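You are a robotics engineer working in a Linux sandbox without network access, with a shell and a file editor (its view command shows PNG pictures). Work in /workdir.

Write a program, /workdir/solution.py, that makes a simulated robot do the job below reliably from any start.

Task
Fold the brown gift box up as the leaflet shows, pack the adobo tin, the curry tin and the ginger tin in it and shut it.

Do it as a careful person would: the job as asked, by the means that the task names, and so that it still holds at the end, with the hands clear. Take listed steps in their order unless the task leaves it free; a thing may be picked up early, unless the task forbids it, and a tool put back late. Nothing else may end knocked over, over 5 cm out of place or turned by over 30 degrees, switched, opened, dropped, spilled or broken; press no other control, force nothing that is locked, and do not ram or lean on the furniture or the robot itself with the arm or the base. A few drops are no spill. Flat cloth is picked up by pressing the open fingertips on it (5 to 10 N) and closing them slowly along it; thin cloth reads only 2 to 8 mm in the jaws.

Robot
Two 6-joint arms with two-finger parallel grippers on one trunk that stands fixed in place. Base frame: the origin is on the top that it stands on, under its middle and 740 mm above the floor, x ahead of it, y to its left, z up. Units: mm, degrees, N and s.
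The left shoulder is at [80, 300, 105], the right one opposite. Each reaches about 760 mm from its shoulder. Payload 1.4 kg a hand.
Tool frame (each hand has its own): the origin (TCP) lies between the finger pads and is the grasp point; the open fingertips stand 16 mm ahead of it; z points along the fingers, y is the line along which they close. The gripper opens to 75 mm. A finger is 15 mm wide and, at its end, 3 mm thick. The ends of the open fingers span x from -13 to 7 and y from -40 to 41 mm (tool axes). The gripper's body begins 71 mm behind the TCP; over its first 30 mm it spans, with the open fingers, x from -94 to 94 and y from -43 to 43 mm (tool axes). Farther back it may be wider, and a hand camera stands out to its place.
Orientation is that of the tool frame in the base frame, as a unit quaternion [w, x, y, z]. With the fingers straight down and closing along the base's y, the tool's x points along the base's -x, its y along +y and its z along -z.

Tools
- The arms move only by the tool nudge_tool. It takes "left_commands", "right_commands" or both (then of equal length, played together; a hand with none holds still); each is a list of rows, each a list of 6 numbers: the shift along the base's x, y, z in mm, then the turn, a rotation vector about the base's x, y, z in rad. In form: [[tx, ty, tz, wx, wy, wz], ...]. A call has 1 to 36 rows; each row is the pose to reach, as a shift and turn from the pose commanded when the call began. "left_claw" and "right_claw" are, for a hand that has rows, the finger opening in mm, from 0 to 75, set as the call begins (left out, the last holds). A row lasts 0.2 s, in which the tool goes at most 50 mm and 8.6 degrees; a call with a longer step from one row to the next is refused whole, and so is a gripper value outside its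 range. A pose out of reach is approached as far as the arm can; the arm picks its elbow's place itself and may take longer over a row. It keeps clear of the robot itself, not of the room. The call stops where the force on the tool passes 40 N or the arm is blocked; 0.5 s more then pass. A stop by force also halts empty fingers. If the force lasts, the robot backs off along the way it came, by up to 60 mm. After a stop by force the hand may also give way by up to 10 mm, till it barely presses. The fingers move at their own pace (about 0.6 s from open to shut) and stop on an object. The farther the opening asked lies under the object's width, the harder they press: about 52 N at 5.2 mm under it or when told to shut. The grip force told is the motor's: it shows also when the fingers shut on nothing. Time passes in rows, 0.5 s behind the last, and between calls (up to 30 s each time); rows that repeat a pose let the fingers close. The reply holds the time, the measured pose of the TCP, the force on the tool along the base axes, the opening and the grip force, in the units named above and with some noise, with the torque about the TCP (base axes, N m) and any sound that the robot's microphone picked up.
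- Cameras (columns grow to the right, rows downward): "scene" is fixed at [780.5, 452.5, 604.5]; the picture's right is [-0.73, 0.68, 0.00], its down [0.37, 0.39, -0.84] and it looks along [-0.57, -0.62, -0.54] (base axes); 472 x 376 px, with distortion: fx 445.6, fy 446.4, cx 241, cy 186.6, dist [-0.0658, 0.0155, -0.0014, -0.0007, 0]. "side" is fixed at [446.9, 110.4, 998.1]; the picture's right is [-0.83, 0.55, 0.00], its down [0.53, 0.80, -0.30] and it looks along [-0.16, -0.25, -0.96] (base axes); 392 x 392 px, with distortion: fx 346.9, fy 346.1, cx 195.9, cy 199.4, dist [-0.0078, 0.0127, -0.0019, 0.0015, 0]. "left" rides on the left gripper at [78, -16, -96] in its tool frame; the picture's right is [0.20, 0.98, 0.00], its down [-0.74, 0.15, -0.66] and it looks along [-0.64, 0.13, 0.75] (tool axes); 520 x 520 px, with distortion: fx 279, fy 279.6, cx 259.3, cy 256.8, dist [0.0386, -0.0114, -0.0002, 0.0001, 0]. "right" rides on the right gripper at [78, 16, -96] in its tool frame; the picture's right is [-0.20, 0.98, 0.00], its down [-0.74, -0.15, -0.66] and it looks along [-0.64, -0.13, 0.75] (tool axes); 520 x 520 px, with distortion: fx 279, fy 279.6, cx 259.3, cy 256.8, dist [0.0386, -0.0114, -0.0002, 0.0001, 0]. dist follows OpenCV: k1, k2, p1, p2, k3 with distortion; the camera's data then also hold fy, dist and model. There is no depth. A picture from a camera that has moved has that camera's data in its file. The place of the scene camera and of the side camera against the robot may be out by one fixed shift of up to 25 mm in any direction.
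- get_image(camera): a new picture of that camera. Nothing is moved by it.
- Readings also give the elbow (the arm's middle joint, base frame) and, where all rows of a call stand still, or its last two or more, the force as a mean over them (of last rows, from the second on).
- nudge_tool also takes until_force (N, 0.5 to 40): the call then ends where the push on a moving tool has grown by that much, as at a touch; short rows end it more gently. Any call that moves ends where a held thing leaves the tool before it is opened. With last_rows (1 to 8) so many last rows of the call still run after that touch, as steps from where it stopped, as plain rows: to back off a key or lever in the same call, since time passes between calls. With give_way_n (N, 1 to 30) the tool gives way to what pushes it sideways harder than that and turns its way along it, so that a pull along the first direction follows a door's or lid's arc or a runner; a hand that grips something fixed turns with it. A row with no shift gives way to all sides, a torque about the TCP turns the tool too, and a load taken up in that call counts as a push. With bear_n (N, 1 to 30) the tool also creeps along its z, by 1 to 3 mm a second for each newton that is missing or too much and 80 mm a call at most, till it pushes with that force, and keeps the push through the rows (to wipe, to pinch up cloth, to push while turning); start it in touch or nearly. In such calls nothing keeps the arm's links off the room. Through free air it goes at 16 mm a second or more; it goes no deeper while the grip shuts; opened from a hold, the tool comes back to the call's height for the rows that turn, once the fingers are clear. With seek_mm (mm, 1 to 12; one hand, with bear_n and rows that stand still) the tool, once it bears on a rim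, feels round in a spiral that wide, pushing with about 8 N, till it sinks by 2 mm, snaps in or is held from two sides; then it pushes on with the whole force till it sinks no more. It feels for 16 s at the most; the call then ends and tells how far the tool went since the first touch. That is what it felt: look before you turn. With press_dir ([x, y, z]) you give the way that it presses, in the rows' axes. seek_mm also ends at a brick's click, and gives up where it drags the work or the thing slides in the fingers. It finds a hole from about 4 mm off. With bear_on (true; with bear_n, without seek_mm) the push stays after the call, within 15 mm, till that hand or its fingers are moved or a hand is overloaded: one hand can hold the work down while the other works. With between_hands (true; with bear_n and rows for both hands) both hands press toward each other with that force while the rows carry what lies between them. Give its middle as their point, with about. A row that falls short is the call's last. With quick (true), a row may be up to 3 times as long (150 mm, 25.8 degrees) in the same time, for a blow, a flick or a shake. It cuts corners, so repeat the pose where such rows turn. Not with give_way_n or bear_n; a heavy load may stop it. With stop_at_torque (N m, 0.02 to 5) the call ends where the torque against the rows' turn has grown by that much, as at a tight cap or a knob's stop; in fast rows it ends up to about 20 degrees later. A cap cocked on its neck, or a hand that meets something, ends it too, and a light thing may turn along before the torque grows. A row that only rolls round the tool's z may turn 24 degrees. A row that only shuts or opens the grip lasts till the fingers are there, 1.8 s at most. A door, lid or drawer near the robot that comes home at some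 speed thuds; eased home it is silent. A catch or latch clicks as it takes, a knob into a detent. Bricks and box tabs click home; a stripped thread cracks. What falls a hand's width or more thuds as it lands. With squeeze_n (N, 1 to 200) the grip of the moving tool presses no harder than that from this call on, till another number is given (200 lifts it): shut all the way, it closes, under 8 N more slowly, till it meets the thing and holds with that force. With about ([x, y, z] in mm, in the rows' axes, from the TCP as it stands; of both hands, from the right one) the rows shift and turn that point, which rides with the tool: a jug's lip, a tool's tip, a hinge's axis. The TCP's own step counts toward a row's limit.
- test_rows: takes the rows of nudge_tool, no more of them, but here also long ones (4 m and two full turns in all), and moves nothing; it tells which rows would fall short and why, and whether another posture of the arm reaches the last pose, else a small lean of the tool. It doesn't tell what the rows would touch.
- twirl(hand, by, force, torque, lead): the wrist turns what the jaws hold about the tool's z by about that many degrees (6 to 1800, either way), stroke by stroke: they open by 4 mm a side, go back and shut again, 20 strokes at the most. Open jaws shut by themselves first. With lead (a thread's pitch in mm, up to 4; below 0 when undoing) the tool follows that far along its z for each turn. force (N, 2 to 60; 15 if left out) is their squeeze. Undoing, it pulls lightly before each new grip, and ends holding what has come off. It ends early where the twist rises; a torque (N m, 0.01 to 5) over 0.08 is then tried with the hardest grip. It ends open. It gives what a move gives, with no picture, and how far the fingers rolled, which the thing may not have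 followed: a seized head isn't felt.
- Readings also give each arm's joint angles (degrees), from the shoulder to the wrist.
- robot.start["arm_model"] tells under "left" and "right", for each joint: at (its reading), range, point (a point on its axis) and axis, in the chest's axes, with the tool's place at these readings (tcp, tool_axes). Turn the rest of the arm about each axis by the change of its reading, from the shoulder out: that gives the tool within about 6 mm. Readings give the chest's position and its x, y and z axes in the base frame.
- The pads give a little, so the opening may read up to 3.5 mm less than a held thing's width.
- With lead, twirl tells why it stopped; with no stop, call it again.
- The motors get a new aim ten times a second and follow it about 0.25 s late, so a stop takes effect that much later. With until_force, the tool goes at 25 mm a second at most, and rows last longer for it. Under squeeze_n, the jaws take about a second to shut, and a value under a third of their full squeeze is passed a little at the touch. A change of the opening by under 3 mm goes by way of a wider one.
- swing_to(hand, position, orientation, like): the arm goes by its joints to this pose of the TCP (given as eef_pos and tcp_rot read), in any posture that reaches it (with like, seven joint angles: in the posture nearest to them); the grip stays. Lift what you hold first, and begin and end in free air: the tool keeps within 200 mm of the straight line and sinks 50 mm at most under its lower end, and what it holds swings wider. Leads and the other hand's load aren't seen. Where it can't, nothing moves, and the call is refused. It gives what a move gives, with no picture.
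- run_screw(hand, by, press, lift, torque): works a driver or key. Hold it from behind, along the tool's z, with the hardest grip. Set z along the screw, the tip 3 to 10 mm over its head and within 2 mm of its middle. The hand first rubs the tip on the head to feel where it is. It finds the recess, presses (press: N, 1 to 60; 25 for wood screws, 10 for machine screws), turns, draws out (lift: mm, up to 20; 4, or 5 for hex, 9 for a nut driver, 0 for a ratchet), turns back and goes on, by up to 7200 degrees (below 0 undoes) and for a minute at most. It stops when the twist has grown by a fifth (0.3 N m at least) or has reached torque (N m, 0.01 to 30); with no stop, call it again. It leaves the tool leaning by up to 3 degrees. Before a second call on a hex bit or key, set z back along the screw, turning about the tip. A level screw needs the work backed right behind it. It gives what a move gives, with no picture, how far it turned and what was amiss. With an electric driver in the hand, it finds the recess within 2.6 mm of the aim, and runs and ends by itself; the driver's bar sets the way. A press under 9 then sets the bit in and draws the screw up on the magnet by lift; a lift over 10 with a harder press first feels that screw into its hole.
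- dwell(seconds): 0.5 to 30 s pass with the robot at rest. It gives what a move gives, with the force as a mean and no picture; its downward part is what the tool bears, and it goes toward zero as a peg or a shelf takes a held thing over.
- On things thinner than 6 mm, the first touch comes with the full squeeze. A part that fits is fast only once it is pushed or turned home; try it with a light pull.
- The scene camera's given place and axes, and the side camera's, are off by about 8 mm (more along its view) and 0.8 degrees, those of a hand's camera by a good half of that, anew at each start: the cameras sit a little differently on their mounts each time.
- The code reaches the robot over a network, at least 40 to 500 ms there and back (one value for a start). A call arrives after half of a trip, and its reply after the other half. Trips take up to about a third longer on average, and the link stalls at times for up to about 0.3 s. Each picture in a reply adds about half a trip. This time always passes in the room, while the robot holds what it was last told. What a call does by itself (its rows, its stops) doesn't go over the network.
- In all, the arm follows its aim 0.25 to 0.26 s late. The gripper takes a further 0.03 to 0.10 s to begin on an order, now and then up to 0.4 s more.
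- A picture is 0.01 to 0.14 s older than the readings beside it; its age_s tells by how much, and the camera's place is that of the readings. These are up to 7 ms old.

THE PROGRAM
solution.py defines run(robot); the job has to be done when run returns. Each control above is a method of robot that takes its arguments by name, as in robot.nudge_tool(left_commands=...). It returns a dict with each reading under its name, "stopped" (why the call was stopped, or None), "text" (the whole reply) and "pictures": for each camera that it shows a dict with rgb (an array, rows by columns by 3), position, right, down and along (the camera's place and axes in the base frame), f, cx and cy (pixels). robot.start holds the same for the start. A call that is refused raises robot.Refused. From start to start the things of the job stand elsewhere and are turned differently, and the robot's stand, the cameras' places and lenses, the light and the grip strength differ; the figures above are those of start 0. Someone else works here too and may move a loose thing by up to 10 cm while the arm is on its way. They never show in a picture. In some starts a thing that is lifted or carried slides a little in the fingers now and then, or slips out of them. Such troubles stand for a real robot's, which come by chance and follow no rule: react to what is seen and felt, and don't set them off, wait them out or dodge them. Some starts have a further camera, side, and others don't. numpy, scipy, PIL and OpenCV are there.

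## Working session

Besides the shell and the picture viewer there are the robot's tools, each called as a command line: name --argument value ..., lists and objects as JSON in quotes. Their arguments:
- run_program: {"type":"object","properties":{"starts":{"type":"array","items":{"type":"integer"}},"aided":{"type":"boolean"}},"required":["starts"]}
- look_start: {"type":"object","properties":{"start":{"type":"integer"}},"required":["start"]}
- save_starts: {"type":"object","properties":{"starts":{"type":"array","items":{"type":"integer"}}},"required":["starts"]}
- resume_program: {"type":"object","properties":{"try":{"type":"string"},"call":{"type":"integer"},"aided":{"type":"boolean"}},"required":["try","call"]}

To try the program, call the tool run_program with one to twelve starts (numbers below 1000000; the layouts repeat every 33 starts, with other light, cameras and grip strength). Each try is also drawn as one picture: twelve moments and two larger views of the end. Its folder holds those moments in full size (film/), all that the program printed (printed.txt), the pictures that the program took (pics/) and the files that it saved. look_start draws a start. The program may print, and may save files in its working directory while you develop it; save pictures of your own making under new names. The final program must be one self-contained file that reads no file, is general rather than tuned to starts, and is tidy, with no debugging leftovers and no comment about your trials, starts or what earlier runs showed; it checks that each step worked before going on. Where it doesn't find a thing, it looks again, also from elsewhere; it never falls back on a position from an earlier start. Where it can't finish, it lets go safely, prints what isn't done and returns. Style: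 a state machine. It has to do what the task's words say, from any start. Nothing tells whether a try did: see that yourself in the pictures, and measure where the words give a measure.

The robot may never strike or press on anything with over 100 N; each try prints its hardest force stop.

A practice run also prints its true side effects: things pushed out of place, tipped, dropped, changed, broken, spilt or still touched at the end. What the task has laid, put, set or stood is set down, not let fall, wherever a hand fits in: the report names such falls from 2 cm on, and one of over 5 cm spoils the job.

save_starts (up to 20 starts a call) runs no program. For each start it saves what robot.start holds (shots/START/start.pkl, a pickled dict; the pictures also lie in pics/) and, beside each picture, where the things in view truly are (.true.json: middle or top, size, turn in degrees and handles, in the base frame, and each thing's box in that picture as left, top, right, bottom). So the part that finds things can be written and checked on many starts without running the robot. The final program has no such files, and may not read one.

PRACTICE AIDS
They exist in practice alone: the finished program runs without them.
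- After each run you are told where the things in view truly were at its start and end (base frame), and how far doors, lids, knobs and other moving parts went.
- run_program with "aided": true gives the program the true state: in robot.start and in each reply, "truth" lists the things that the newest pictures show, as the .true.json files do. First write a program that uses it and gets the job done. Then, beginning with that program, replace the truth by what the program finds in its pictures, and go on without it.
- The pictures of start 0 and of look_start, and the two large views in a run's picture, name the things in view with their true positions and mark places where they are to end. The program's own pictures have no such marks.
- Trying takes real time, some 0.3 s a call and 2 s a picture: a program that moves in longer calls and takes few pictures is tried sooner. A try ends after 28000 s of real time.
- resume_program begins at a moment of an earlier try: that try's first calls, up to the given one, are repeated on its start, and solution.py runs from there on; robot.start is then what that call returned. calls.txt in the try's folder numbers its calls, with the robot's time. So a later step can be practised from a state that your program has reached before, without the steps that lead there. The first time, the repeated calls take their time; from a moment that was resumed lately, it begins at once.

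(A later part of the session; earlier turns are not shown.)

run_program --starts '[33,34,46,55,63,50,36,45,64,47,53,39]' --aided true

```text
start 33: the program ran to its end; ended at 1092 s after 426 calls; force stops 0; side effects: none; picture: runs/096_start33/film.png
truly, at the start (base frame, mm): brown gift box middle [286.0, -243.0, 2.0], turned 59.0 degrees; adobo tin middle [342.0, 112.0, 17.0], turned 40.0 degrees; brown gift box inside top [282.0, -241.0, 3.0], turned 59.0 degrees; curry tin middle [276.0, 170.0, 17.0], turned 49.0 degrees; ginger tin middle [209.0, 227.0, 17.0], turned 58.0 degrees; brown gift box front wall middle [368.0, -292.0, 2.0], turned to 0.0 degrees (shut 90.0, open 0.0); brown gift box right front ear middle [433.0, -181.0, 2.0], turned to -0.0 degrees (shut 90.0, open 0.0); brown gift box left front ear middle [301.0, -402.0, 2.0], turned to -0.0 degrees (shut 90.0, open 0.0); white tin board middle [276.0, 170.0, 4.0], turned 49.0 degrees; brown gift box right outer wall middle [355.0, -126.0, 2.0], turned to 0.0 degrees (shut 90.0, open 0.0); brown gift box left outer wall middle [216.0, -359.0, 2.0], turned to 0.0 degrees (shut 90.0, open 0.0); brown gift box right wall top middle [374.0, -95.0, 2.0], turned to 0.0 degrees (shut 90.0, open 0.0); brown gift box back wall middle [203.0, -193.0, 2.0], turned to -0.0 degrees (shut 90.0, open 0.0); brown gift box left wall top middle [197.0, -390.0, 2.0], turned to 0.0 degrees (shut 90.0, open 0.0); brown gift box right inner wall middle [392.0, -65.0, 2.0], turned to 0.0 degrees (shut 90.0, open 0.0); brown gift box right back ear middle [270.0, -83.0, 2.0], turned to 0.0 degrees (shut 90.0, open 0.0)
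truly, at the end (base frame, mm): brown gift box middle [375.0, -107.0, 2.0], turned -89.0 degrees; white tin board middle [270.0, 169.0, 4.0], turned 48.0 degrees; brown gift box right wall top middle [377.0, -208.0, 67.0], turned to 89.9 degrees (shut 90.0, open 0.0); brown gift box right front ear middle [339.0, -208.0, 35.0], turned to 89.5 degrees (shut 90.0, open 0.0); brown gift box right outer wall middle [378.0, -211.0, 34.0], turned to 89.6 degrees (shut 90.0, open 0.0); brown gift box right inner wall middle [377.0, -204.0, 35.0], turned to 89.5 degrees (shut 90.0, open 0.0); brown gift box left wall top middle [373.0, -7.0, 67.0], turned to 89.7 degrees (shut 90.0, open 0.0); brown gift box left front ear middle [335.0, -8.0, 35.0], turned to 89.5 degrees (shut 90.0, open 0.0); brown gift box left outer wall middle [373.0, -4.0, 34.0], turned to 89.6 degrees (shut 90.0, open 0.0); brown gift box left lid wing middle [374.0, -15.0, 40.0], turned to 89.1 degrees (shut 90.0, open 0.0); brown gift box front wall middle [308.0, -109.0, 34.0], turned to 84.6 degrees (shut 90.0, open 0.0); brown gift box tuck flap middle [314.0, -109.0, 33.0], turned to 88.0 degrees (shut 90.0, open 0.0); brown gift box lid middle [376.0, -107.0, 64.0], turned to 91.5 degrees (shut 90.0, open 0.0); brown gift box back wall middle [439.0, -106.0, 34.0], turned to 90.7 degrees (shut 90.0, open 0.0)
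truly, parts that move: brown gift box front wall turns from 90 (shut) to 0 (open) degrees: 0 at the start, -1.1 to 93 on the way, 84.6 at the end; brown gift box right front ear turns from 90 (shut) to 0 (open) degrees: -0 at the start, -0 to 150.7 on the way, 89.5 at the end; brown gift box left front ear turns from 90 (shut) to 0 (open) degrees: -0 at the start, -0 to 154.7 on the way, 89.5 at the end; brown gift box right outer wall turns from 90 (shut) to 0 (open) degrees: 0 at the start, -0.4 to 90.6 on the way, 89.6 at the end; brown gift box left outer wall turns from 90 (shut) to 0 (open) degrees: 0 at the start, -1.2 to 90.4 on the way, 89.6 at the end; brown gift box right wall top turns from 90 (shut) to 0 (open) degrees: 0 at the start, -0.2 to 93.7 on the way, 89.9 at the end; brown gift box back wall turns from 90 (shut) to 0 (open) degrees: -0 at the start, -0 to 92.1 on the way, 90.7 at the end; brown gift box left wall top turns from 90 (shut) to 0 (open) degrees: 0 at the start, -0.3 to 99.1 on the way, 89.7 at the end
['424:finish'] setbacks 0 cpu 93

start 34: the program ran to its end; ended at 988 s after 454 calls; force stops 0; side effects: none; picture: runs/096_start34/film.png
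truly, at the start (base frame, mm): brown gift box middle [246.0, -264.0, 2.0], turned 110.0 degrees; adobo tin middle [297.0, 170.0, 17.0], turned 121.0 degrees; brown gift box inside top [242.0, -265.0, 3.0], turned 110.0 degrees; curry tin middle [229.0, 114.0, 17.0], turned 130.0 degrees; ginger tin middle [161.0, 58.0, 17.0], turned 139.0 degrees; brown gift box left front ear middle [380.0, -352.0, 2.0], turned to -0.0 degrees (shut 90.0, open 0.0); brown gift box front wall middle [336.0, -231.0, 2.0], turned to 0.0 degrees (shut 90.0, open 0.0); brown gift box left outer wall middle [293.0, -392.0, 2.0], turned to 0.0 degrees (shut 90.0, open 0.0); brown gift box left wall top middle [305.0, -425.0, 2.0], turned to 0.0 degrees (shut 90.0, open 0.0); brown gift box left inner wall middle [317.0, -459.0, 2.0], turned to 0.0 degrees (shut 90.0, open 0.0); brown gift box right front ear middle [291.0, -110.0, 2.0], turned to -0.0 degrees (shut 90.0, open 0.0); brown gift box left back ear middle [201.0, -417.0, 2.0], turned to 0.0 degrees (shut 90.0, open 0.0); white tin board middle [229.0, 114.0, 4.0], turned 130.0 degrees; brown gift box back wall middle [155.0, -297.0, 2.0], turned to -0.0 degrees (shut 90.0, open 0.0); brown gift box right outer wall middle [200.0, -136.0, 2.0], turned to 0.0 degrees (shut 90.0, open 0.0); brown gift box right wall top middle [187.0, -102.0, 2.0], turned to 0.0 degrees (shut 90.0, open 0.0)
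truly, at the end (base frame, mm): brown gift box middle [355.0, -125.0, 2.0], turned -94.0 degrees; brown gift box right wall top middle [348.0, -225.0, 67.0], turned to 90.0 degrees (shut 90.0, open 0.0); white tin board middle [222.0, 118.0, 4.0], turned 127.0 degrees; brown gift box right front ear middle [309.0, -223.0, 35.0], turned to 89.6 degrees (shut 90.0, open 0.0); brown gift box right outer wall middle [347.0, -229.0, 34.0], turned to 89.6 degrees (shut 90.0, open 0.0); brown gift box right inner wall middle [348.0, -221.0, 35.0], turned to 89.4 degrees (shut 90.0, open 0.0); brown gift box right lid wing middle [349.0, -217.0, 40.0], turned to 89.1 degrees (shut 90.0, open 0.0); brown gift box lid middle [355.0, -125.0, 64.0], turned to 91.3 degrees (shut 90.0, open 0.0); brown gift box tuck flap middle [293.0, -121.0, 33.0], turned to 88.1 degrees (shut 90.0, open 0.0); brown gift box front wall middle [288.0, -121.0, 34.0], turned to 84.6 degrees (shut 90.0, open 0.0); brown gift box left wall top middle [361.0, -25.0, 67.0], turned to 89.8 degrees (shut 90.0, open 0.0); brown gift box left front ear middle [323.0, -23.0, 35.0], turned to 89.5 degrees (shut 90.0, open 0.0); brown gift box left outer wall middle [362.0, -22.0, 34.0], turned to 89.6 degrees (shut 90.0, open 0.0); brown gift box back wall middle [418.0, -130.0, 34.0], turned to 90.8 degrees (shut 90.0, open 0.0); brown gift box left inner wall middle [361.0, -29.0, 35.0], turned to 89.6 degrees (shut 90.0, open 0.0); brown gift box left lid wing middle [361.0, -33.0, 40.0], turned to 89.1 degrees (shut 90.0, open 0.0)
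truly, parts that move: brown gift box left front ear turns from 90 (shut) to 0 (open) degrees: -0 at the start, -0 to 154.1 on the way, 89.5 at the end; brown gift box front wall turns from 90 (shut) to 0 (open) degrees: 0 at the start, -4.3 to 94.3 on the way, 84.6 at the end; brown gift box left outer wall turns from 90 (shut) to 0 (open) degrees: 0 at the start, -0.2 to 90.4 on the way, 89.6 at the end; brown gift box left wall top turns from 90 (shut) to 0 (open) degrees: 0 at the start, 0 to 98.2 on the way, 89.8 at the end; brown gift box left inner wall turns from 90 (shut) to 0 (open) degrees: 0 at the start, 0 to 108.8 on the way, 89.6 at the end; brown gift box right front ear turns from 90 (shut) to 0 (open) degrees: -0 at the start, -0 to 154.1 on the way, 89.6 at the end; brown gift box left back ear turns from 90 (shut) to 0 (open) degrees: 0 at the start, -27.8 to 156.9 on the way, 89.6 at the end; brown gift box back wall turns from 90 (shut) to 0 (open) degrees: -0 at the start, -0.9 to 92.1 on the way, 90.8 at the end
fold_ears: the crease 'right front ear' stands at only 0 degrees
['452:finish'] setbacks 1 cpu 109

start 46: the program ran to its end; ended at 916 s after 422 calls; force stops 0; side effects: none; picture: runs/096_start46/film.png
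truly, at the start (base frame, mm): brown gift box middle [227.0, -177.0, 2.0], turned 102.0 degrees; adobo tin middle [202.0, 234.0, 17.0], turned -157.0 degrees; brown gift box inside top [223.0, -177.0, 3.0], turned 102.0 degrees; curry tin middle [248.0, 159.0, 17.0], turned -148.0 degrees; ginger tin middle [294.0, 84.0, 17.0], turned -139.0 degrees; brown gift box left front ear middle [346.0, -284.0, 2.0], turned to -0.0 degrees (shut 90.0, open 0.0); brown gift box left outer wall middle [254.0, -310.0, 2.0], turned to 0.0 degrees (shut 90.0, open 0.0); brown gift box left wall top middle [261.0, -345.0, 2.0], turned to 0.0 degrees (shut 90.0, open 0.0); brown gift box front wall middle [321.0, -157.0, 2.0], turned to 0.0 degrees (shut 90.0, open 0.0); brown gift box left inner wall middle [268.0, -380.0, 2.0], turned to 0.0 degrees (shut 90.0, open 0.0); white tin board middle [248.0, 159.0, 4.0], turned -148.0 degrees; brown gift box left back ear middle [159.0, -322.0, 2.0], turned to 0.0 degrees (shut 90.0, open 0.0); brown gift box right front ear middle [294.0, -32.0, 2.0], turned to -0.0 degrees (shut 90.0, open 0.0); brown gift box back wall middle [132.0, -196.0, 2.0], turned to -0.0 degrees (shut 90.0, open 0.0); brown gift box right outer wall middle [200.0, -43.0, 2.0], turned to 0.0 degrees (shut 90.0, open 0.0); brown gift box left lid wing middle [62.0, -329.0, 2.0], turned to 0.0 degrees (shut 90.0, open 0.0)
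truly, at the end (base frame, mm): brown gift box middle [364.0, -136.0, 2.0], turned -96.0 degrees; ginger tin middle [354.0, -86.0, 12.0], turned 174.0 degrees; white tin board middle [237.0, 168.0, 4.0], turned -151.0 degrees; brown gift box right wall top middle [353.0, -236.0, 66.0], turned to 91.4 degrees (shut 90.0, open 0.0); brown gift box right outer wall middle [353.0, -239.0, 34.0], turned to 89.6 degrees (shut 90.0, open 0.0); brown gift box right front ear middle [315.0, -232.0, 35.0], turned to 89.5 degrees (shut 90.0, open 0.0); brown gift box right inner wall middle [354.0, -232.0, 34.0], turned to 87.9 degrees (shut 90.0, open 0.0); brown gift box lid middle [368.0, -137.0, 64.0], turned to 94.2 degrees (shut 90.0, open 0.0); brown gift box tuck flap middle [305.0, -130.0, 33.0], turned to 84.9 degrees (shut 90.0, open 0.0); brown gift box front wall middle [297.0, -129.0, 34.0], turned to 84.8 degrees (shut 90.0, open 0.0); brown gift box back wall middle [429.0, -143.0, 34.0], turned to 87.9 degrees (shut 90.0, open 0.0); brown gift box left front ear middle [337.0, -33.0, 35.0], turned to 89.5 degrees (shut 90.0, open 0.0); brown gift box left wall top middle [375.0, -37.0, 66.0], turned to 91.2 degrees (shut 90.0, open 0.0); brown gift box left outer wall middle [375.0, -33.0, 34.0], turned to 89.6 degrees (shut 90.0, open 0.0); brown gift box left inner wall middle [374.0, -40.0, 34.0], turned to 88.2 degrees (shut 90.0, open 0.0); brown gift box left lid wing middle [378.0, -45.0, 40.0], turned to 89.1 degrees (shut 90.0, open 0.0)
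truly, parts that move: brown gift box left front ear turns from 90 (shut) to 0 (open) degrees: -0 at the start, -0 to 152.6 on the way, 89.5 at the end; brown gift box left outer wall turns from 90 (shut) to 0 (open) degrees: 0 at the start, -0.1 to 90.4 on the way, 89.6 at the end; brown gift box left wall top turns from 90 (shut) to 0 (open) degrees: 0 at the start, -0.1 to 98.9 on the way, 91.2 at the end; brown gift box front wall turns from 90 (shut) to 0 (open) degrees: 0 at the start, -3.3 to 94.7 on the way, 84.8 at the end; brown gift box left inner wall turns from 90 (shut) to 0 (open) degrees: 0 at the start, 0 to 109 on the way, 88.2 at the end; brown gift box left back ear turns from 90 (shut) to 0 (open) degrees: 0 at the start, -31.4 to 158.3 on the way, 89.6 at the end; brown gift box right front ear turns from 90 (shut) to 0 (open) degrees: -0 at the start, -0 to 154.4 on the way, 89.5 at the end; brown gift box back wall turns from 90 (shut) to 0 (open) degrees: -0 at the start, -0.5 to 92.1 on the way, 87.9 at the end
['420:finish'] setbacks 0 cpu 94

start 55: the program ran to its end; ended at 1027 s after 437 calls; force stops 0; side effects: none; picture: runs/096_start55/film.png
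truly, at the start (base frame, mm): brown gift box middle [230.0, -318.0, 2.0], turned 101.0 degrees; adobo tin middle [296.0, 48.0, 17.0], turned 41.0 degrees; brown gift box inside top [226.0, -319.0, 3.0], turned 101.0 degrees; curry tin middle [228.0, 104.0, 17.0], turned 50.0 degrees; ginger tin middle [161.0, 161.0, 17.0], turned 59.0 degrees; brown gift box front wall middle [325.0, -300.0, 2.0], turned to 0.0 degrees (shut 90.0, open 0.0); brown gift box left front ear middle [348.0, -426.0, 2.0], turned to -0.0 degrees (shut 90.0, open 0.0); brown gift box right front ear middle [299.0, -174.0, 2.0], turned to -0.0 degrees (shut 90.0, open 0.0); brown gift box left outer wall middle [256.0, -452.0, 2.0], turned to 0.0 degrees (shut 90.0, open 0.0); brown gift box right outer wall middle [204.0, -184.0, 2.0], turned to 0.0 degrees (shut 90.0, open 0.0); brown gift box left wall top middle [263.0, -487.0, 2.0], turned to 0.0 degrees (shut 90.0, open 0.0); brown gift box right wall top middle [198.0, -149.0, 2.0], turned to 0.0 degrees (shut 90.0, open 0.0); white tin board middle [228.0, 104.0, 4.0], turned 50.0 degrees; brown gift box left inner wall middle [269.0, -521.0, 2.0], turned to 0.0 degrees (shut 90.0, open 0.0); brown gift box back wall middle [135.0, -336.0, 2.0], turned to -0.0 degrees (shut 90.0, open 0.0); brown gift box right inner wall middle [191.0, -115.0, 2.0], turned to 0.0 degrees (shut 90.0, open 0.0)
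truly, at the end (base frame, mm): brown gift box right wall top middle [326.0, -227.0, 67.0], turned to 90.2 degrees (shut 90.0, open 0.0); brown gift box right outer wall middle [325.0, -230.0, 34.0], turned to 89.5 degrees (shut 90.0, open 0.0); brown gift box right front ear middle [287.0, -225.0, 35.0], turned to 89.5 degrees (shut 90.0, open 0.0); white tin board middle [225.0, 111.0, 4.0], turned 51.0 degrees; brown gift box right inner wall middle [326.0, -223.0, 35.0], turned to 89.2 degrees (shut 90.0, open 0.0); brown gift box lid middle [336.0, -127.0, 64.0], turned to 94.6 degrees (shut 90.0, open 0.0); brown gift box tuck flap middle [272.0, -124.0, 33.0], turned to 84.5 degrees (shut 90.0, open 0.0); brown gift box front wall middle [264.0, -123.0, 34.0], turned to 84.6 degrees (shut 90.0, open 0.0); brown gift box back wall middle [397.0, -131.0, 34.0], turned to 87.5 degrees (shut 90.0, open 0.0); brown gift box left wall top middle [337.0, -27.0, 67.0], turned to 89.0 degrees (shut 90.0, open 0.0); brown gift box left front ear middle [298.0, -25.0, 35.0], turned to 89.5 degrees (shut 90.0, open 0.0); brown gift box left outer wall middle [337.0, -24.0, 34.0], turned to 89.5 degrees (shut 90.0, open 0.0); brown gift box left lid wing middle [341.0, -35.0, 40.0], turned to 89.1 degrees (shut 90.0, open 0.0)
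truly, parts that move: brown gift box front wall turns from 90 (shut) to 0 (open) degrees: 0 at the start, -4.3 to 95.1 on the way, 84.6 at the end; brown gift box left front ear turns from 90 (shut) to 0 (open) degrees: -0 at the start, -0 to 155.8 on the way, 89.5 at the end; brown gift box right front ear turns from 90 (shut) to 0 (open) degrees: -0 at the start, -0 to 153.6 on the way, 89.5 at the end; brown gift box left outer wall turns from 90 (shut) to 0 (open) degrees: 0 at the start, -0.3 to 90.5 on the way, 89.5 at the end; brown gift box right outer wall turns from 90 (shut) to 0 (open) degrees: 0 at the start, -0.6 to 90.5 on the way, 89.5 at the end; brown gift box left wall top turns from 90 (shut) to 0 (open) degrees: 0 at the start, 0 to 98.1 on the way, 89 at the end; brown gift box right wall top turns from 90 (shut) to 0 (open) degrees: 0 at the start, -0.1 to 93.9 on the way, 90.2 at the end; brown gift box left inner wall turns from 90 (shut) to 0 (open) degrees: 0 at the start, 0 to 111.1 on the way, 90.2 at the end
['435:finish'] setbacks 0 cpu 91

start 63: the program ran to its end; ended at 893 s after 422 calls; force stops 0; side effects: none; picture: runs/096_start63/film.png
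truly, at the start (base frame, mm): brown gift box middle [260.0, -222.0, 2.0], turned 112.0 degrees; adobo tin middle [300.0, 56.0, 17.0], turned 56.0 degrees; brown gift box inside top [256.0, -224.0, 3.0], turned 112.0 degrees; curry tin middle [220.0, 94.0, 17.0], turned 65.0 degrees; ginger tin middle [141.0, 132.0, 17.0], turned 74.0 degrees; brown gift box left front ear middle [396.0, -306.0, 2.0], turned to -0.0 degrees (shut 90.0, open 0.0); brown gift box left outer wall middle [311.0, -348.0, 2.0], turned to 0.0 degrees (shut 90.0, open 0.0); brown gift box left wall top middle [324.0, -382.0, 2.0], turned to 0.0 degrees (shut 90.0, open 0.0); brown gift box front wall middle [349.0, -186.0, 2.0], turned to 0.0 degrees (shut 90.0, open 0.0); brown gift box left inner wall middle [337.0, -414.0, 2.0], turned to 0.0 degrees (shut 90.0, open 0.0); brown gift box left back ear middle [220.0, -377.0, 2.0], turned to 0.0 degrees (shut 90.0, open 0.0); brown gift box back wall middle [170.0, -258.0, 2.0], turned to -0.0 degrees (shut 90.0, open 0.0); brown gift box right front ear middle [301.0, -67.0, 2.0], turned to -0.0 degrees (shut 90.0, open 0.0); white tin board middle [220.0, 94.0, 4.0], turned 65.0 degrees; brown gift box right outer wall middle [209.0, -96.0, 2.0], turned to 0.0 degrees (shut 90.0, open 0.0); brown gift box left lid wing middle [125.0, -402.0, 2.0], turned to 0.0 degrees (shut 90.0, open 0.0)
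truly, at the end (base frame, mm): brown gift box middle [334.0, -152.0, 2.0], turned -99.0 degrees; brown gift box right wall top middle [319.0, -251.0, 67.0], turned to 90.7 degrees (shut 90.0, open 0.0); brown gift box right outer wall middle [318.0, -254.0, 34.0], turned to 89.5 degrees (shut 90.0, open 0.0); brown gift box right inner wall middle [319.0, -247.0, 34.0], turned to 88.6 degrees (shut 90.0, open 0.0); brown gift box right lid wing middle [325.0, -244.0, 40.0], turned to 89.1 degrees (shut 90.0, open 0.0); white tin board middle [212.0, 95.0, 4.0], turned 64.0 degrees; brown gift box lid middle [339.0, -153.0, 64.0], turned to 95.2 degrees (shut 90.0, open 0.0); brown gift box tuck flap middle [275.0, -143.0, 33.0], turned to 83.8 degrees (shut 90.0, open 0.0); brown gift box back wall middle [399.0, -162.0, 34.0], turned to 86.9 degrees (shut 90.0, open 0.0); brown gift box front wall middle [267.0, -142.0, 34.0], turned to 84.7 degrees (shut 90.0, open 0.0); brown gift box left front ear middle [311.0, -47.0, 35.0], turned to 89.5 degrees (shut 90.0, open 0.0); brown gift box left wall top middle [349.0, -53.0, 67.0], turned to 90.1 degrees (shut 90.0, open 0.0); brown gift box left outer wall middle [349.0, -50.0, 34.0], turned to 89.5 degrees (shut 90.0, open 0.0); brown gift box left inner wall middle [348.0, -57.0, 35.0], turned to 89.2 degrees (shut 90.0, open 0.0)
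truly, parts that move: brown gift box left front ear turns from 90 (shut) to 0 (open) degrees: -0 at the start, -0 to 155.5 on the way, 89.5 at the end; brown gift box left outer wall turns from 90 (shut) to 0 (open) degrees: 0 at the start, -0.5 to 90.4 on the way, 89.5 at the end; brown gift box left wall top turns from 90 (shut) to 0 (open) degrees: 0 at the start, 0 to 99.1 on the way, 90.1 at the end; brown gift box front wall turns from 90 (shut) to 0 (open) degrees: 0 at the start, -3.8 to 94.5 on the way, 84.7 at the end; brown gift box left inner wall turns from 90 (shut) to 0 (open) degrees: 0 at the start, 0 to 110.3 on the way, 89.2 at the end; brown gift box left back ear turns from 90 (shut) to 0 (open) degrees: 0 at the start, -40.4 to 156.7 on the way, 89.6 at the end; brown gift box back wall turns from 90 (shut) to 0 (open) degrees: -0 at the start, -0.9 to 93.2 on the way, 86.9 at the end; brown gift box right front ear turns from 90 (shut) to 0 (open) degrees: -0 at the start, -0 to 151.6 on the way, 89.5 at the end
['420:finish'] setbacks 0 cpu 93

start 50: the program ran to its end; ended at 1161 s after 530 calls; force stops 2, the hardest at 47 N; side effects: none; picture: runs/096_start50/film.png
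truly, at the start (base frame, mm): brown gift box middle [271.0, -230.0, 2.0], turned 127.0 degrees; adobo tin middle [278.0, 247.0, 17.0], turned -178.0 degrees; brown gift box inside top [267.0, -232.0, 3.0], turned 127.0 degrees; curry tin middle [295.0, 161.0, 17.0], turned -169.0 degrees; ginger tin middle [311.0, 74.0, 17.0], turned -160.0 degrees; brown gift box left front ear middle [424.0, -276.0, 2.0], turned to -0.0 degrees (shut 90.0, open 0.0); brown gift box left outer wall middle [352.0, -339.0, 2.0], turned to 0.0 degrees (shut 90.0, open 0.0); brown gift box left wall top middle [373.0, -368.0, 2.0], turned to 0.0 degrees (shut 90.0, open 0.0); brown gift box left inner wall middle [394.0, -396.0, 2.0], turned to 0.0 degrees (shut 90.0, open 0.0); brown gift box front wall middle [348.0, -172.0, 2.0], turned to 0.0 degrees (shut 90.0, open 0.0); brown gift box left back ear middle [271.0, -390.0, 2.0], turned to 0.0 degrees (shut 90.0, open 0.0); white tin board middle [295.0, 161.0, 4.0], turned -169.0 degrees; brown gift box back wall middle [193.0, -287.0, 2.0], turned to -0.0 degrees (shut 90.0, open 0.0); brown gift box left lid wing middle [185.0, -438.0, 2.0], turned to 0.0 degrees (shut 90.0, open 0.0); brown gift box right front ear middle [270.0, -70.0, 2.0], turned to -0.0 degrees (shut 90.0, open 0.0); brown gift box right outer wall middle [190.0, -121.0, 2.0], turned to 0.0 degrees (shut 90.0, open 0.0)
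truly, at the end (base frame, mm): brown gift box middle [347.0, -100.0, 2.0], turned -99.0 degrees; white tin board middle [305.0, 167.0, 4.0], turned -169.0 degrees; brown gift box right wall top middle [331.0, -199.0, 67.0], turned to 90.1 degrees (shut 90.0, open 0.0); brown gift box right outer wall middle [331.0, -202.0, 34.0], turned to 89.5 degrees (shut 90.0, open 0.0); brown gift box right front ear middle [294.0, -193.0, 35.0], turned to 89.5 degrees (shut 90.0, open 0.0); brown gift box right inner wall middle [332.0, -195.0, 35.0], turned to 89.3 degrees (shut 90.0, open 0.0); brown gift box right lid wing middle [337.0, -192.0, 40.0], turned to 89.1 degrees (shut 90.0, open 0.0); brown gift box left front ear middle [324.0, 5.0, 35.0], turned to 89.5 degrees (shut 90.0, open 0.0); brown gift box left wall top middle [362.0, -1.0, 67.0], turned to 89.2 degrees (shut 90.0, open 0.0); brown gift box left outer wall middle [362.0, 2.0, 34.0], turned to 89.5 degrees (shut 90.0, open 0.0); brown gift box left inner wall middle [361.0, -5.0, 35.0], turned to 90.2 degrees (shut 90.0, open 0.0); brown gift box lid middle [351.0, -101.0, 64.0], turned to 94.5 degrees (shut 90.0, open 0.0); brown gift box tuck flap middle [288.0, -91.0, 33.0], turned to 84.7 degrees (shut 90.0, open 0.0); brown gift box front wall middle [281.0, -90.0, 34.0], turned to 85.2 degrees (shut 90.0, open 0.0); brown gift box back wall middle [411.0, -110.0, 34.0], turned to 87.6 degrees (shut 90.0, open 0.0)
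truly, parts that move: brown gift box left front ear turns from 90 (shut) to 0 (open) degrees: -0 at the start, -0 to 152.2 on the way, 89.5 at the end; brown gift box left outer wall turns from 90 (shut) to 0 (open) degrees: 0 at the start, 0 to 90.4 on the way, 89.5 at the end; brown gift box left wall top turns from 90 (shut) to 0 (open) degrees: 0 at the start, -0.3 to 99.2 on the way, 89.2 at the end; brown gift box left inner wall turns from 90 (shut) to 0 (open) degrees: 0 at the start, 0 to 110.8 on the way, 90.2 at the end; brown gift box front wall turns from 90 (shut) to 0 (open) degrees: 0 at the start, -1.3 to 94.6 on the way, 85.2 at the end; brown gift box left back ear turns from 90 (shut) to 0 (open) degrees: 0 at the start, -57.8 to 161.5 on the way, 89.5 at the end; brown gift box back wall turns from 90 (shut) to 0 (open) degrees: -0 at the start, -0.2 to 155.8 on the way, 87.6 at the end; brown gift box left lid wing turns from 90 (shut) to 0 (open) degrees: 0 at the start, -3.6 to 98.2 on the way, 89.1 at the end
drag_to_edge: stopped in row 10 (right hand): the force on the tool passed its limit at 40 N (the readings are from after the stop); the commanded pose is now the measured one
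press_lid: the crease 'flap' stands at only 76 degrees
fold_wings: the place [314. -29. -35.] is out of reach
tuck: stopped in row 3 (left hand): the force on the tool passed its limit at 47 N (the readings are from after the stop); the commanded pose is now the measured one
fold_wings: the place [336.  13. -32.] is out of reach
['528:finish'] setbacks 5 cpu 166

start 36: the program ran to its end; ended at 952 s after 441 calls; force stops 1, the hardest at 40 N; side effects: none; picture: runs/096_start36/film.png
truly, at the start (base frame, mm): brown gift box middle [278.0, -218.0, 2.0], turned 81.0 degrees; adobo tin middle [130.0, 99.0, 17.0], turned -85.0 degrees; brown gift box inside top [274.0, -217.0, 3.0], turned 81.0 degrees; curry tin middle [216.0, 120.0, 17.0], turned -76.0 degrees; ginger tin middle [301.0, 141.0, 17.0], turned -67.0 degrees; brown gift box front wall middle [373.0, -232.0, 2.0], turned to 0.0 degrees (shut 90.0, open 0.0); brown gift box left front ear middle [353.0, -359.0, 2.0], turned to -0.0 degrees (shut 90.0, open 0.0); brown gift box left outer wall middle [258.0, -352.0, 2.0], turned to 0.0 degrees (shut 90.0, open 0.0); brown gift box left wall top middle [253.0, -388.0, 2.0], turned to 0.0 degrees (shut 90.0, open 0.0); brown gift box right front ear middle [391.0, -105.0, 2.0], turned to -0.0 degrees (shut 90.0, open 0.0); brown gift box left inner wall middle [247.0, -423.0, 2.0], turned to 0.0 degrees (shut 90.0, open 0.0); brown gift box right outer wall middle [298.0, -83.0, 2.0], turned to 0.0 degrees (shut 90.0, open 0.0); brown gift box back wall middle [183.0, -203.0, 2.0], turned to -0.0 degrees (shut 90.0, open 0.0); brown gift box left back ear middle [165.0, -331.0, 2.0], turned to 0.0 degrees (shut 90.0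, open 0.0); white tin board middle [216.0, 120.0, 4.0], turned -76.0 degrees; brown gift box right wall top middle [304.0, -48.0, 2.0], turned to 0.0 degrees (shut 90.0, open 0.0)
truly, at the end (base frame, mm): brown gift box middle [347.0, -127.0, 2.0], turned -91.0 degrees; ginger tin middle [322.0, -84.0, 12.0], turned -110.0 degrees; brown gift box right wall top middle [344.0, -227.0, 67.0], turned to 90.6 degrees (shut 90.0, open 0.0); white tin board middle [210.0, 118.0, 4.0], turned -76.0 degrees; brown gift box right front ear middle [306.0, -226.0, 35.0], turned to 89.5 degrees (shut 90.0, open 0.0); brown gift box right outer wall middle [344.0, -230.0, 34.0], turned to 89.6 degrees (shut 90.0, open 0.0); brown gift box right inner wall middle [344.0, -223.0, 34.0], turned to 88.7 degrees (shut 90.0, open 0.0); brown gift box lid middle [348.0, -127.0, 64.0], turned to 92.4 degrees (shut 90.0, open 0.0); brown gift box front wall middle [280.0, -125.0, 34.0], turned to 84.6 degrees (shut 90.0, open 0.0); brown gift box tuck flap middle [286.0, -125.0, 33.0], turned to 86.9 degrees (shut 90.0, open 0.0); brown gift box left wall top middle [349.0, -26.0, 67.0], turned to 89.3 degrees (shut 90.0, open 0.0); brown gift box left front ear middle [310.0, -26.0, 35.0], turned to 89.5 degrees (shut 90.0, open 0.0); brown gift box left outer wall middle [349.0, -23.0, 34.0], turned to 89.6 degrees (shut 90.0, open 0.0); brown gift box back wall middle [411.0, -128.0, 34.0], turned to 89.7 degrees (shut 90.0, open 0.0); brown gift box left lid wing middle [350.0, -34.0, 40.0], turned to 89.1 degrees (shut 90.0, open 0.0)
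truly, parts that move: brown gift box front wall turns from 90 (shut) to 0 (open) degrees: 0 at the start, -3.4 to 94.2 on the way, 84.6 at the end; brown gift box left front ear turns from 90 (shut) to 0 (open) degrees: -0 at the start, -0 to 153.8 on the way, 89.5 at the end; brown gift box left outer wall turns from 90 (shut) to 0 (open) degrees: 0 at the start, -1.1 to 90.4 on the way, 89.6 at the end; brown gift box left wall top turns from 90 (shut) to 0 (open) degrees: 0 at the start, 0 to 98.9 on the way, 89.3 at the end; brown gift box right front ear turns from 90 (shut) to 0 (open) degrees: -0 at the start, -0 to 154.9 on the way, 89.5 at the end; brown gift box left inner wall turns from 90 (shut) to 0 (open) degrees: 0 at the start, 0 to 110.2 on the way, 90.1 at the end; brown gift box right outer wall turns from 90 (shut) to 0 (open) degrees: 0 at the start, -0.1 to 90.5 on the way, 89.6 at the end; brown gift box back wall turns from 90 (shut) to 0 (open) degrees: -0 at the start, -1.8 to 149.9 on the way, 89.7 at the end
turn_round: stopped in row 2 (right hand): the force on the tool passed its limit at 40 N (the readings are from after the stop); the commanded pose is now the measured one
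['439:finish'] setbacks 1 cpu 104

start 45: the program ran to its end; ended at 942 s after 431 calls; force stops 0; side effects: none; picture: runs/096_start45/film.png
truly, at the start (base frame, mm): brown gift box middle [339.0, 216.0, 2.0], turned 98.0 degrees; adobo tin middle [7.0, 468.0, 17.0], turned -94.0 degrees; brown gift box inside top [335.0, 215.0, 3.0], turned 98.0 degrees; curry tin middle [95.0, 475.0, 17.0], turned -85.0 degrees; ginger tin middle [183.0, 483.0, 17.0], turned -76.0 degrees; brown gift box right front ear middle [415.0, 356.0, 2.0], turned to -0.0 degrees (shut 90.0, open 0.0); brown gift box front wall middle [434.0, 229.0, 2.0], turned to 0.0 degrees (shut 90.0, open 0.0); brown gift box right outer wall middle [320.0, 350.0, 2.0], turned to 0.0 degrees (shut 90.0, open 0.0); brown gift box right wall top middle [315.0, 386.0, 2.0], turned to 0.0 degrees (shut 90.0, open 0.0); brown gift box right inner wall middle [310.0, 421.0, 2.0], turned to 0.0 degrees (shut 90.0, open 0.0); brown gift box right back ear middle [226.0, 330.0, 2.0], turned to 0.0 degrees (shut 90.0, open 0.0); brown gift box back wall middle [243.0, 202.0, 2.0], turned to -0.0 degrees (shut 90.0, open 0.0); brown gift box left front ear middle [451.0, 102.0, 2.0], turned to -0.0 degrees (shut 90.0, open 0.0); brown gift box left outer wall middle [358.0, 81.0, 2.0], turned to 0.0 degrees (shut 90.0, open 0.0); brown gift box left wall top middle [363.0, 45.0, 2.0], turned to 0.0 degrees (shut 90.0, open 0.0); brown gift box left back ear middle [263.0, 75.0, 2.0], turned to 0.0 degrees (shut 90.0, open 0.0)
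truly, at the end (base frame, mm): brown gift box middle [351.0, 120.0, 2.0], turned -87.0 degrees; white tin board middle [94.0, 476.0, 4.0], turned -85.0 degrees; brown gift box left wall top middle [346.0, 220.0, 67.0], turned to 90.2 degrees (shut 90.0, open 0.0); brown gift box left front ear middle [308.0, 218.0, 35.0], turned to 89.5 degrees (shut 90.0, open 0.0); brown gift box left outer wall middle [346.0, 224.0, 34.0], turned to 89.6 degrees (shut 90.0, open 0.0); brown gift box left inner wall middle [346.0, 217.0, 35.0], turned to 89.2 degrees (shut 90.0, open 0.0); brown gift box left lid wing middle [347.0, 213.0, 40.0], turned to 89.1 degrees (shut 90.0, open 0.0); brown gift box right wall top middle [355.0, 20.0, 67.0], turned to 89.2 degrees (shut 90.0, open 0.0); brown gift box right front ear middle [317.0, 18.0, 35.0], turned to 89.5 degrees (shut 90.0, open 0.0); brown gift box lid middle [352.0, 120.0, 64.0], turned to 91.9 degrees (shut 90.0, open 0.0); brown gift box right outer wall middle [355.0, 17.0, 34.0], turned to 89.6 degrees (shut 90.0, open 0.0); brown gift box front wall middle [284.0, 117.0, 34.0], turned to 84.6 degrees (shut 90.0, open 0.0); brown gift box tuck flap middle [290.0, 117.0, 33.0], turned to 87.4 degrees (shut 90.0, open 0.0); brown gift box right inner wall middle [355.0, 24.0, 35.0], turned to 90.1 degrees (shut 90.0, open 0.0); brown gift box back wall middle [414.0, 123.0, 34.0], turned to 90.2 degrees (shut 90.0, open 0.0)
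truly, parts that move: brown gift box right front ear turns from 90 (shut) to 0 (open) degrees: -0 at the start, -0 to 151.2 on the way, 89.5 at the end; brown gift box front wall turns from 90 (shut) to 0 (open) degrees: 0 at the start, -4.4 to 93.5 on the way, 84.6 at the end; brown gift box right outer wall turns from 90 (shut) to 0 (open) degrees: 0 at the start, 0 to 90.4 on the way, 89.6 at the end; brown gift box right wall top turns from 90 (shut) to 0 (open) degrees: 0 at the start, 0 to 98.6 on the way, 89.2 at the end; brown gift box right inner wall turns from 90 (shut) to 0 (open) degrees: 0 at the start, 0 to 108 on the way, 90.1 at the end; brown gift box right back ear turns from 90 (shut) to 0 (open) degrees: 0 at the start, -30.2 to 157.3 on the way, 89.6 at the end; brown gift box back wall turns from 90 (shut) to 0 (open) degrees: -0 at the start, -0.8 to 148.5 on the way, 90.2 at the end; brown gift box left front ear turns from 90 (shut) to 0 (open) degrees: -0 at the start, -0 to 149.5 on the way, 89.5 at the end
['429:finish'] setbacks 0 cpu 94

start 64: the program ran to its end; ended at 1149 s after 471 calls; force stops 0; side effects: none; picture: runs/096_start64/film.png
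truly, at the start (base frame, mm): brown gift box middle [242.0, 239.0, 2.0], turned 79.0 degrees; adobo tin middle [69.0, 613.0, 17.0], turned -92.0 degrees; brown gift box inside top [238.0, 239.0, 3.0], turned 79.0 degrees; curry tin middle [156.0, 624.0, 17.0], turned -83.0 degrees; ginger tin middle [244.0, 635.0, 17.0], turned -74.0 degrees; brown gift box right front ear middle [360.0, 347.0, 2.0], turned to -0.0 degrees (shut 90.0, open 0.0); brown gift box front wall middle [337.0, 220.0, 2.0], turned to 0.0 degrees (shut 90.0, open 0.0); brown gift box right outer wall middle [268.0, 372.0, 2.0], turned to 0.0 degrees (shut 90.0, open 0.0); brown gift box right wall top middle [275.0, 407.0, 2.0], turned to 0.0 degrees (shut 90.0, open 0.0); brown gift box right inner wall middle [281.0, 442.0, 2.0], turned to 0.0 degrees (shut 90.0, open 0.0); brown gift box left front ear middle [311.0, 94.0, 2.0], turned to -0.0 degrees (shut 90.0, open 0.0); brown gift box right back ear middle [173.0, 383.0, 2.0], turned to 0.0 degrees (shut 90.0, open 0.0); brown gift box back wall middle [147.0, 257.0, 2.0], turned to -0.0 degrees (shut 90.0, open 0.0); brown gift box left outer wall middle [217.0, 105.0, 2.0], turned to 0.0 degrees (shut 90.0, open 0.0); brown gift box left wall top middle [210.0, 70.0, 2.0], turned to 0.0 degrees (shut 90.0, open 0.0); brown gift box left back ear middle [124.0, 130.0, 2.0], turned to 0.0 degrees (shut 90.0, open 0.0)
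truly, at the end (base frame, mm): brown gift box middle [329.0, 68.0, 2.0], turned -78.0 degrees; adobo tin middle [336.0, 19.0, 12.0], turned 119.0 degrees; brown gift box inside top [333.0, 69.0, 3.0], turned -78.0 degrees; curry tin middle [156.0, 624.0, 17.0], turned -83.0 degrees; ginger tin middle [244.0, 635.0, 17.0], turned -74.0 degrees; brown gift box left lid wing middle [376.0, 197.0, 130.0], turned to -1.4 degrees (shut 90.0, open 0.0); brown gift box left wall top middle [308.0, 166.0, 66.0], turned to 92.1 degrees (shut 90.0, open 0.0); brown gift box left back ear middle [344.0, 174.0, 35.0], turned to 89.5 degrees (shut 90.0, open 0.0); brown gift box left outer wall middle [307.0, 170.0, 34.0], turned to 89.6 degrees (shut 90.0, open 0.0); brown gift box left inner wall middle [309.0, 163.0, 34.0], turned to 87.3 degrees (shut 90.0, open 0.0); brown gift box tuck flap middle [405.0, 85.0, 220.0], turned to 0.2 degrees (shut 90.0, open 0.0); brown gift box lid middle [399.0, 83.0, 129.0], turned to 0.1 degrees (shut 90.0, open 0.0); brown gift box right front ear middle [313.0, -38.0, 35.0], turned to 89.5 degrees (shut 90.0, open 0.0); brown gift box right wall top middle [350.0, -30.0, 66.0], turned to 91.7 degrees (shut 90.0, open 0.0); brown gift box right outer wall middle [351.0, -33.0, 34.0], turned to 89.5 degrees (shut 90.0, open 0.0); brown gift box right lid wing middle [424.0, -30.0, 130.0], turned to 0.7 degrees (shut 90.0, open 0.0)
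truly, parts that move: brown gift box right front ear turns from 90 (shut) to 0 (open) degrees: -0 at the start, -0.1 to 154 on the way, 89.5 at the end; brown gift box front wall turns from 90 (shut) to 0 (open) degrees: 0 at the start, -4.3 to 95.3 on the way, 85.1 at the end; brown gift box right outer wall turns from 90 (shut) to 0 (open) degrees: 0 at the start, -1.2 to 90.4 on the way, 89.5 at the end; brown gift box right wall top turns from 90 (shut) to 0 (open) degrees: 0 at the start, 0 to 98.8 on the way, 91.7 at the end; brown gift box right inner wall turns from 90 (shut) to 0 (open) degrees: 0 at the start, 0 to 108 on the way, 87.7 at the end; brown gift box left front ear turns from 90 (shut) to 0 (open) degrees: -0 at the start, -0 to 156 on the way, 89.5 at the end; brown gift box right back ear turns from 90 (shut) to 0 (open) degrees: 0 at the start, -28.6 to 157.8 on the way, 89.5 at the end; brown gift box back wall turns from 90 (shut) to 0 (open) degrees: -0 at the start, -1.7 to 148.2 on the way, 86.3 at the end
stow_tin: the adobo tin is not in sight
fetch_tin: the adobo tin is not in sight
fetch_tin: the adobo tin is not in sight
fetch_tin: the adobo tin is not in sight
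fetch_tin: the adobo tin is not in sight
fetch_tin: the adobo tin is not in sight
['449:fetch_tin'] setbacks 6 cpu 139

start 47: the program ran to its end; ended at 1194 s after 443 calls; force stops 1, the hardest at 40 N; side effects: none; picture: runs/096_start47/film.png
truly, at the start (base frame, mm): brown gift box middle [340.0, 182.0, 2.0], turned 88.0 degrees; adobo tin middle [51.0, 529.0, 17.0], turned -72.0 degrees; brown gift box inside top [336.0, 182.0, 3.0], turned 88.0 degrees; curry tin middle [130.0, 569.0, 17.0], turned -63.0 degrees; ginger tin middle [208.0, 609.0, 17.0], turned -54.0 degrees; brown gift box right front ear middle [441.0, 307.0, 2.0], turned to -0.0 degrees (shut 90.0, open 0.0); brown gift box right outer wall middle [346.0, 318.0, 2.0], turned to 0.0 degrees (shut 90.0, open 0.0); brown gift box right wall top middle [347.0, 354.0, 2.0], turned to 0.0 degrees (shut 90.0, open 0.0); brown gift box right inner wall middle [349.0, 389.0, 2.0], turned to 0.0 degrees (shut 90.0, open 0.0); brown gift box front wall middle [436.0, 178.0, 2.0], turned to 0.0 degrees (shut 90.0, open 0.0); brown gift box right back ear middle [250.0, 314.0, 2.0], turned to 0.0 degrees (shut 90.0, open 0.0); brown gift box back wall middle [244.0, 186.0, 2.0], turned to -0.0 degrees (shut 90.0, open 0.0); brown gift box right lid wing middle [153.0, 306.0, 2.0], turned to 0.0 degrees (shut 90.0, open 0.0); brown gift box left front ear middle [430.0, 50.0, 2.0], turned to -0.0 degrees (shut 90.0, open 0.0); brown gift box left outer wall middle [335.0, 46.0, 2.0], turned to 0.0 degrees (shut 90.0, open 0.0); brown gift box lid middle [149.0, 190.0, 2.0], turned to 0.0 degrees (shut 90.0, open 0.0)
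truly, at the end (base frame, mm): brown gift box middle [363.0, 114.0, 2.0], turned -87.0 degrees; white tin board middle [130.0, 571.0, 4.0], turned -63.0 degrees; brown gift box left wall top middle [358.0, 214.0, 67.0], turned to 89.5 degrees (shut 90.0, open 0.0); brown gift box left front ear middle [319.0, 212.0, 35.0], turned to 89.5 degrees (shut 90.0, open 0.0); brown gift box left outer wall middle [357.0, 217.0, 34.0], turned to 89.5 degrees (shut 90.0, open 0.0); brown gift box left inner wall middle [358.0, 210.0, 35.0], turned to 89.8 degrees (shut 90.0, open 0.0); brown gift box left lid wing middle [362.0, 206.0, 40.0], turned to 89.1 degrees (shut 90.0, open 0.0); brown gift box right wall top middle [369.0, 14.0, 67.0], turned to 88.7 degrees (shut 90.0, open 0.0); brown gift box right front ear middle [331.0, 12.0, 35.0], turned to 89.5 degrees (shut 90.0, open 0.0); brown gift box right outer wall middle [369.0, 11.0, 34.0], turned to 89.5 degrees (shut 90.0, open 0.0); brown gift box right inner wall middle [369.0, 18.0, 35.0], turned to 90.7 degrees (shut 90.0, open 0.0); brown gift box lid middle [367.0, 114.0, 64.0], turned to 94.0 degrees (shut 90.0, open 0.0); brown gift box tuck flap middle [304.0, 111.0, 33.0], turned to 85.1 degrees (shut 90.0, open 0.0); brown gift box front wall middle [296.0, 110.0, 34.0], turned to 84.5 degrees (shut 90.0, open 0.0); brown gift box back wall middle [428.0, 118.0, 34.0], turned to 88.1 degrees (shut 90.0, open 0.0)
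truly, parts that move: brown gift box right front ear turns from 90 (shut) to 0 (open) degrees: -0 at the start, -0 to 156.3 on the way, 89.5 at the end; brown gift box right outer wall turns from 90 (shut) to 0 (open) degrees: 0 at the start, -1 to 90.4 on the way, 89.5 at the end; brown gift box right wall top turns from 90 (shut) to 0 (open) degrees: 0 at the start, 0 to 98.1 on the way, 88.7 at the end; brown gift box right inner wall turns from 90 (shut) to 0 (open) degrees: 0 at the start, 0 to 110.8 on the way, 90.7 at the end; brown gift box front wall turns from 90 (shut) to 0 (open) degrees: 0 at the start, -4 to 92.8 on the way, 84.5 at the end; brown gift box right back ear turns from 90 (shut) to 0 (open) degrees: 0 at the start, -40.5 to 155.5 on the way, 89.6 at the end; brown gift box back wall turns from 90 (shut) to 0 (open) degrees: -0 at the start, -1.4 to 95.1 on the way, 88.1 at the end; brown gift box right lid wing turns from 90 (shut) to 0 (open) degrees: 0 at the start, 0 to 97 on the way, 89.1 at the end
turn_round: stopped in row 2 (left hand): the force on the tool passed its limit at 40 N (the readings are from after the stop); the commanded pose is now the measured one
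['441:finish'] setbacks 1 cpu 112

start 53: the program ran to its end; ended at 986 s after 426 calls; force stops 0; side effects: none; picture: runs/096_start53/film.png
truly, at the start (base frame, mm): brown gift box middle [272.0, 214.0, 2.0], turned 88.0 degrees; adobo tin middle [35.0, 598.0, 17.0], turned -81.0 degrees; brown gift box inside top [268.0, 214.0, 3.0], turned 88.0 degrees; curry tin middle [119.0, 625.0, 17.0], turned -72.0 degrees; ginger tin middle [202.0, 651.0, 17.0], turned -63.0 degrees; brown gift box right front ear middle [371.0, 340.0, 2.0], turned to -0.0 degrees (shut 90.0, open 0.0); brown gift box front wall middle [368.0, 211.0, 2.0], turned to 0.0 degrees (shut 90.0, open 0.0); brown gift box right outer wall middle [277.0, 350.0, 2.0], turned to 0.0 degrees (shut 90.0, open 0.0); brown gift box right wall top middle [278.0, 386.0, 2.0], turned to 0.0 degrees (shut 90.0, open 0.0); brown gift box right inner wall middle [279.0, 421.0, 2.0], turned to 0.0 degrees (shut 90.0, open 0.0); brown gift box left front ear middle [363.0, 82.0, 2.0], turned to -0.0 degrees (shut 90.0, open 0.0); brown gift box right back ear middle [181.0, 346.0, 2.0], turned to 0.0 degrees (shut 90.0, open 0.0); brown gift box back wall middle [175.0, 217.0, 2.0], turned to -0.0 degrees (shut 90.0, open 0.0); brown gift box left outer wall middle [268.0, 78.0, 2.0], turned to 0.0 degrees (shut 90.0, open 0.0); brown gift box left wall top middle [266.0, 42.0, 2.0], turned to 0.0 degrees (shut 90.0, open 0.0); brown gift box left back ear middle [173.0, 89.0, 2.0], turned to 0.0 degrees (shut 90.0, open 0.0)
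truly, at the end (base frame, mm): brown gift box left wall top middle [351.0, 218.0, 67.0], turned to 90.6 degrees (shut 90.0, open 0.0); white tin board middle [119.0, 626.0, 4.0], turned -73.0 degrees; brown gift box left front ear middle [313.0, 217.0, 35.0], turned to 89.5 degrees (shut 90.0, open 0.0); brown gift box left outer wall middle [351.0, 221.0, 34.0], turned to 89.5 degrees (shut 90.0, open 0.0); brown gift box left inner wall middle [351.0, 214.0, 34.0], turned to 88.8 degrees (shut 90.0, open 0.0); brown gift box left lid wing middle [355.0, 210.0, 40.0], turned to 89.1 degrees (shut 90.0, open 0.0); brown gift box lid middle [358.0, 118.0, 64.0], turned to 93.9 degrees (shut 90.0, open 0.0); brown gift box front wall middle [287.0, 116.0, 34.0], turned to 84.6 degrees (shut 90.0, open 0.0); brown gift box tuck flap middle [294.0, 116.0, 33.0], turned to 85.2 degrees (shut 90.0, open 0.0); brown gift box right wall top middle [357.0, 18.0, 67.0], turned to 89.7 degrees (shut 90.0, open 0.0); brown gift box right front ear middle [319.0, 17.0, 35.0], turned to 89.5 degrees (shut 90.0, open 0.0); brown gift box right outer wall middle [357.0, 14.0, 34.0], turned to 89.6 degrees (shut 90.0, open 0.0); brown gift box right inner wall middle [357.0, 22.0, 35.0], turned to 89.7 degrees (shut 90.0, open 0.0); brown gift box right lid wing middle [360.0, 26.0, 40.0], turned to 89.1 degrees (shut 90.0, open 0.0); brown gift box back wall middle [419.0, 120.0, 34.0], turned to 88.2 degrees (shut 90.0, open 0.0)
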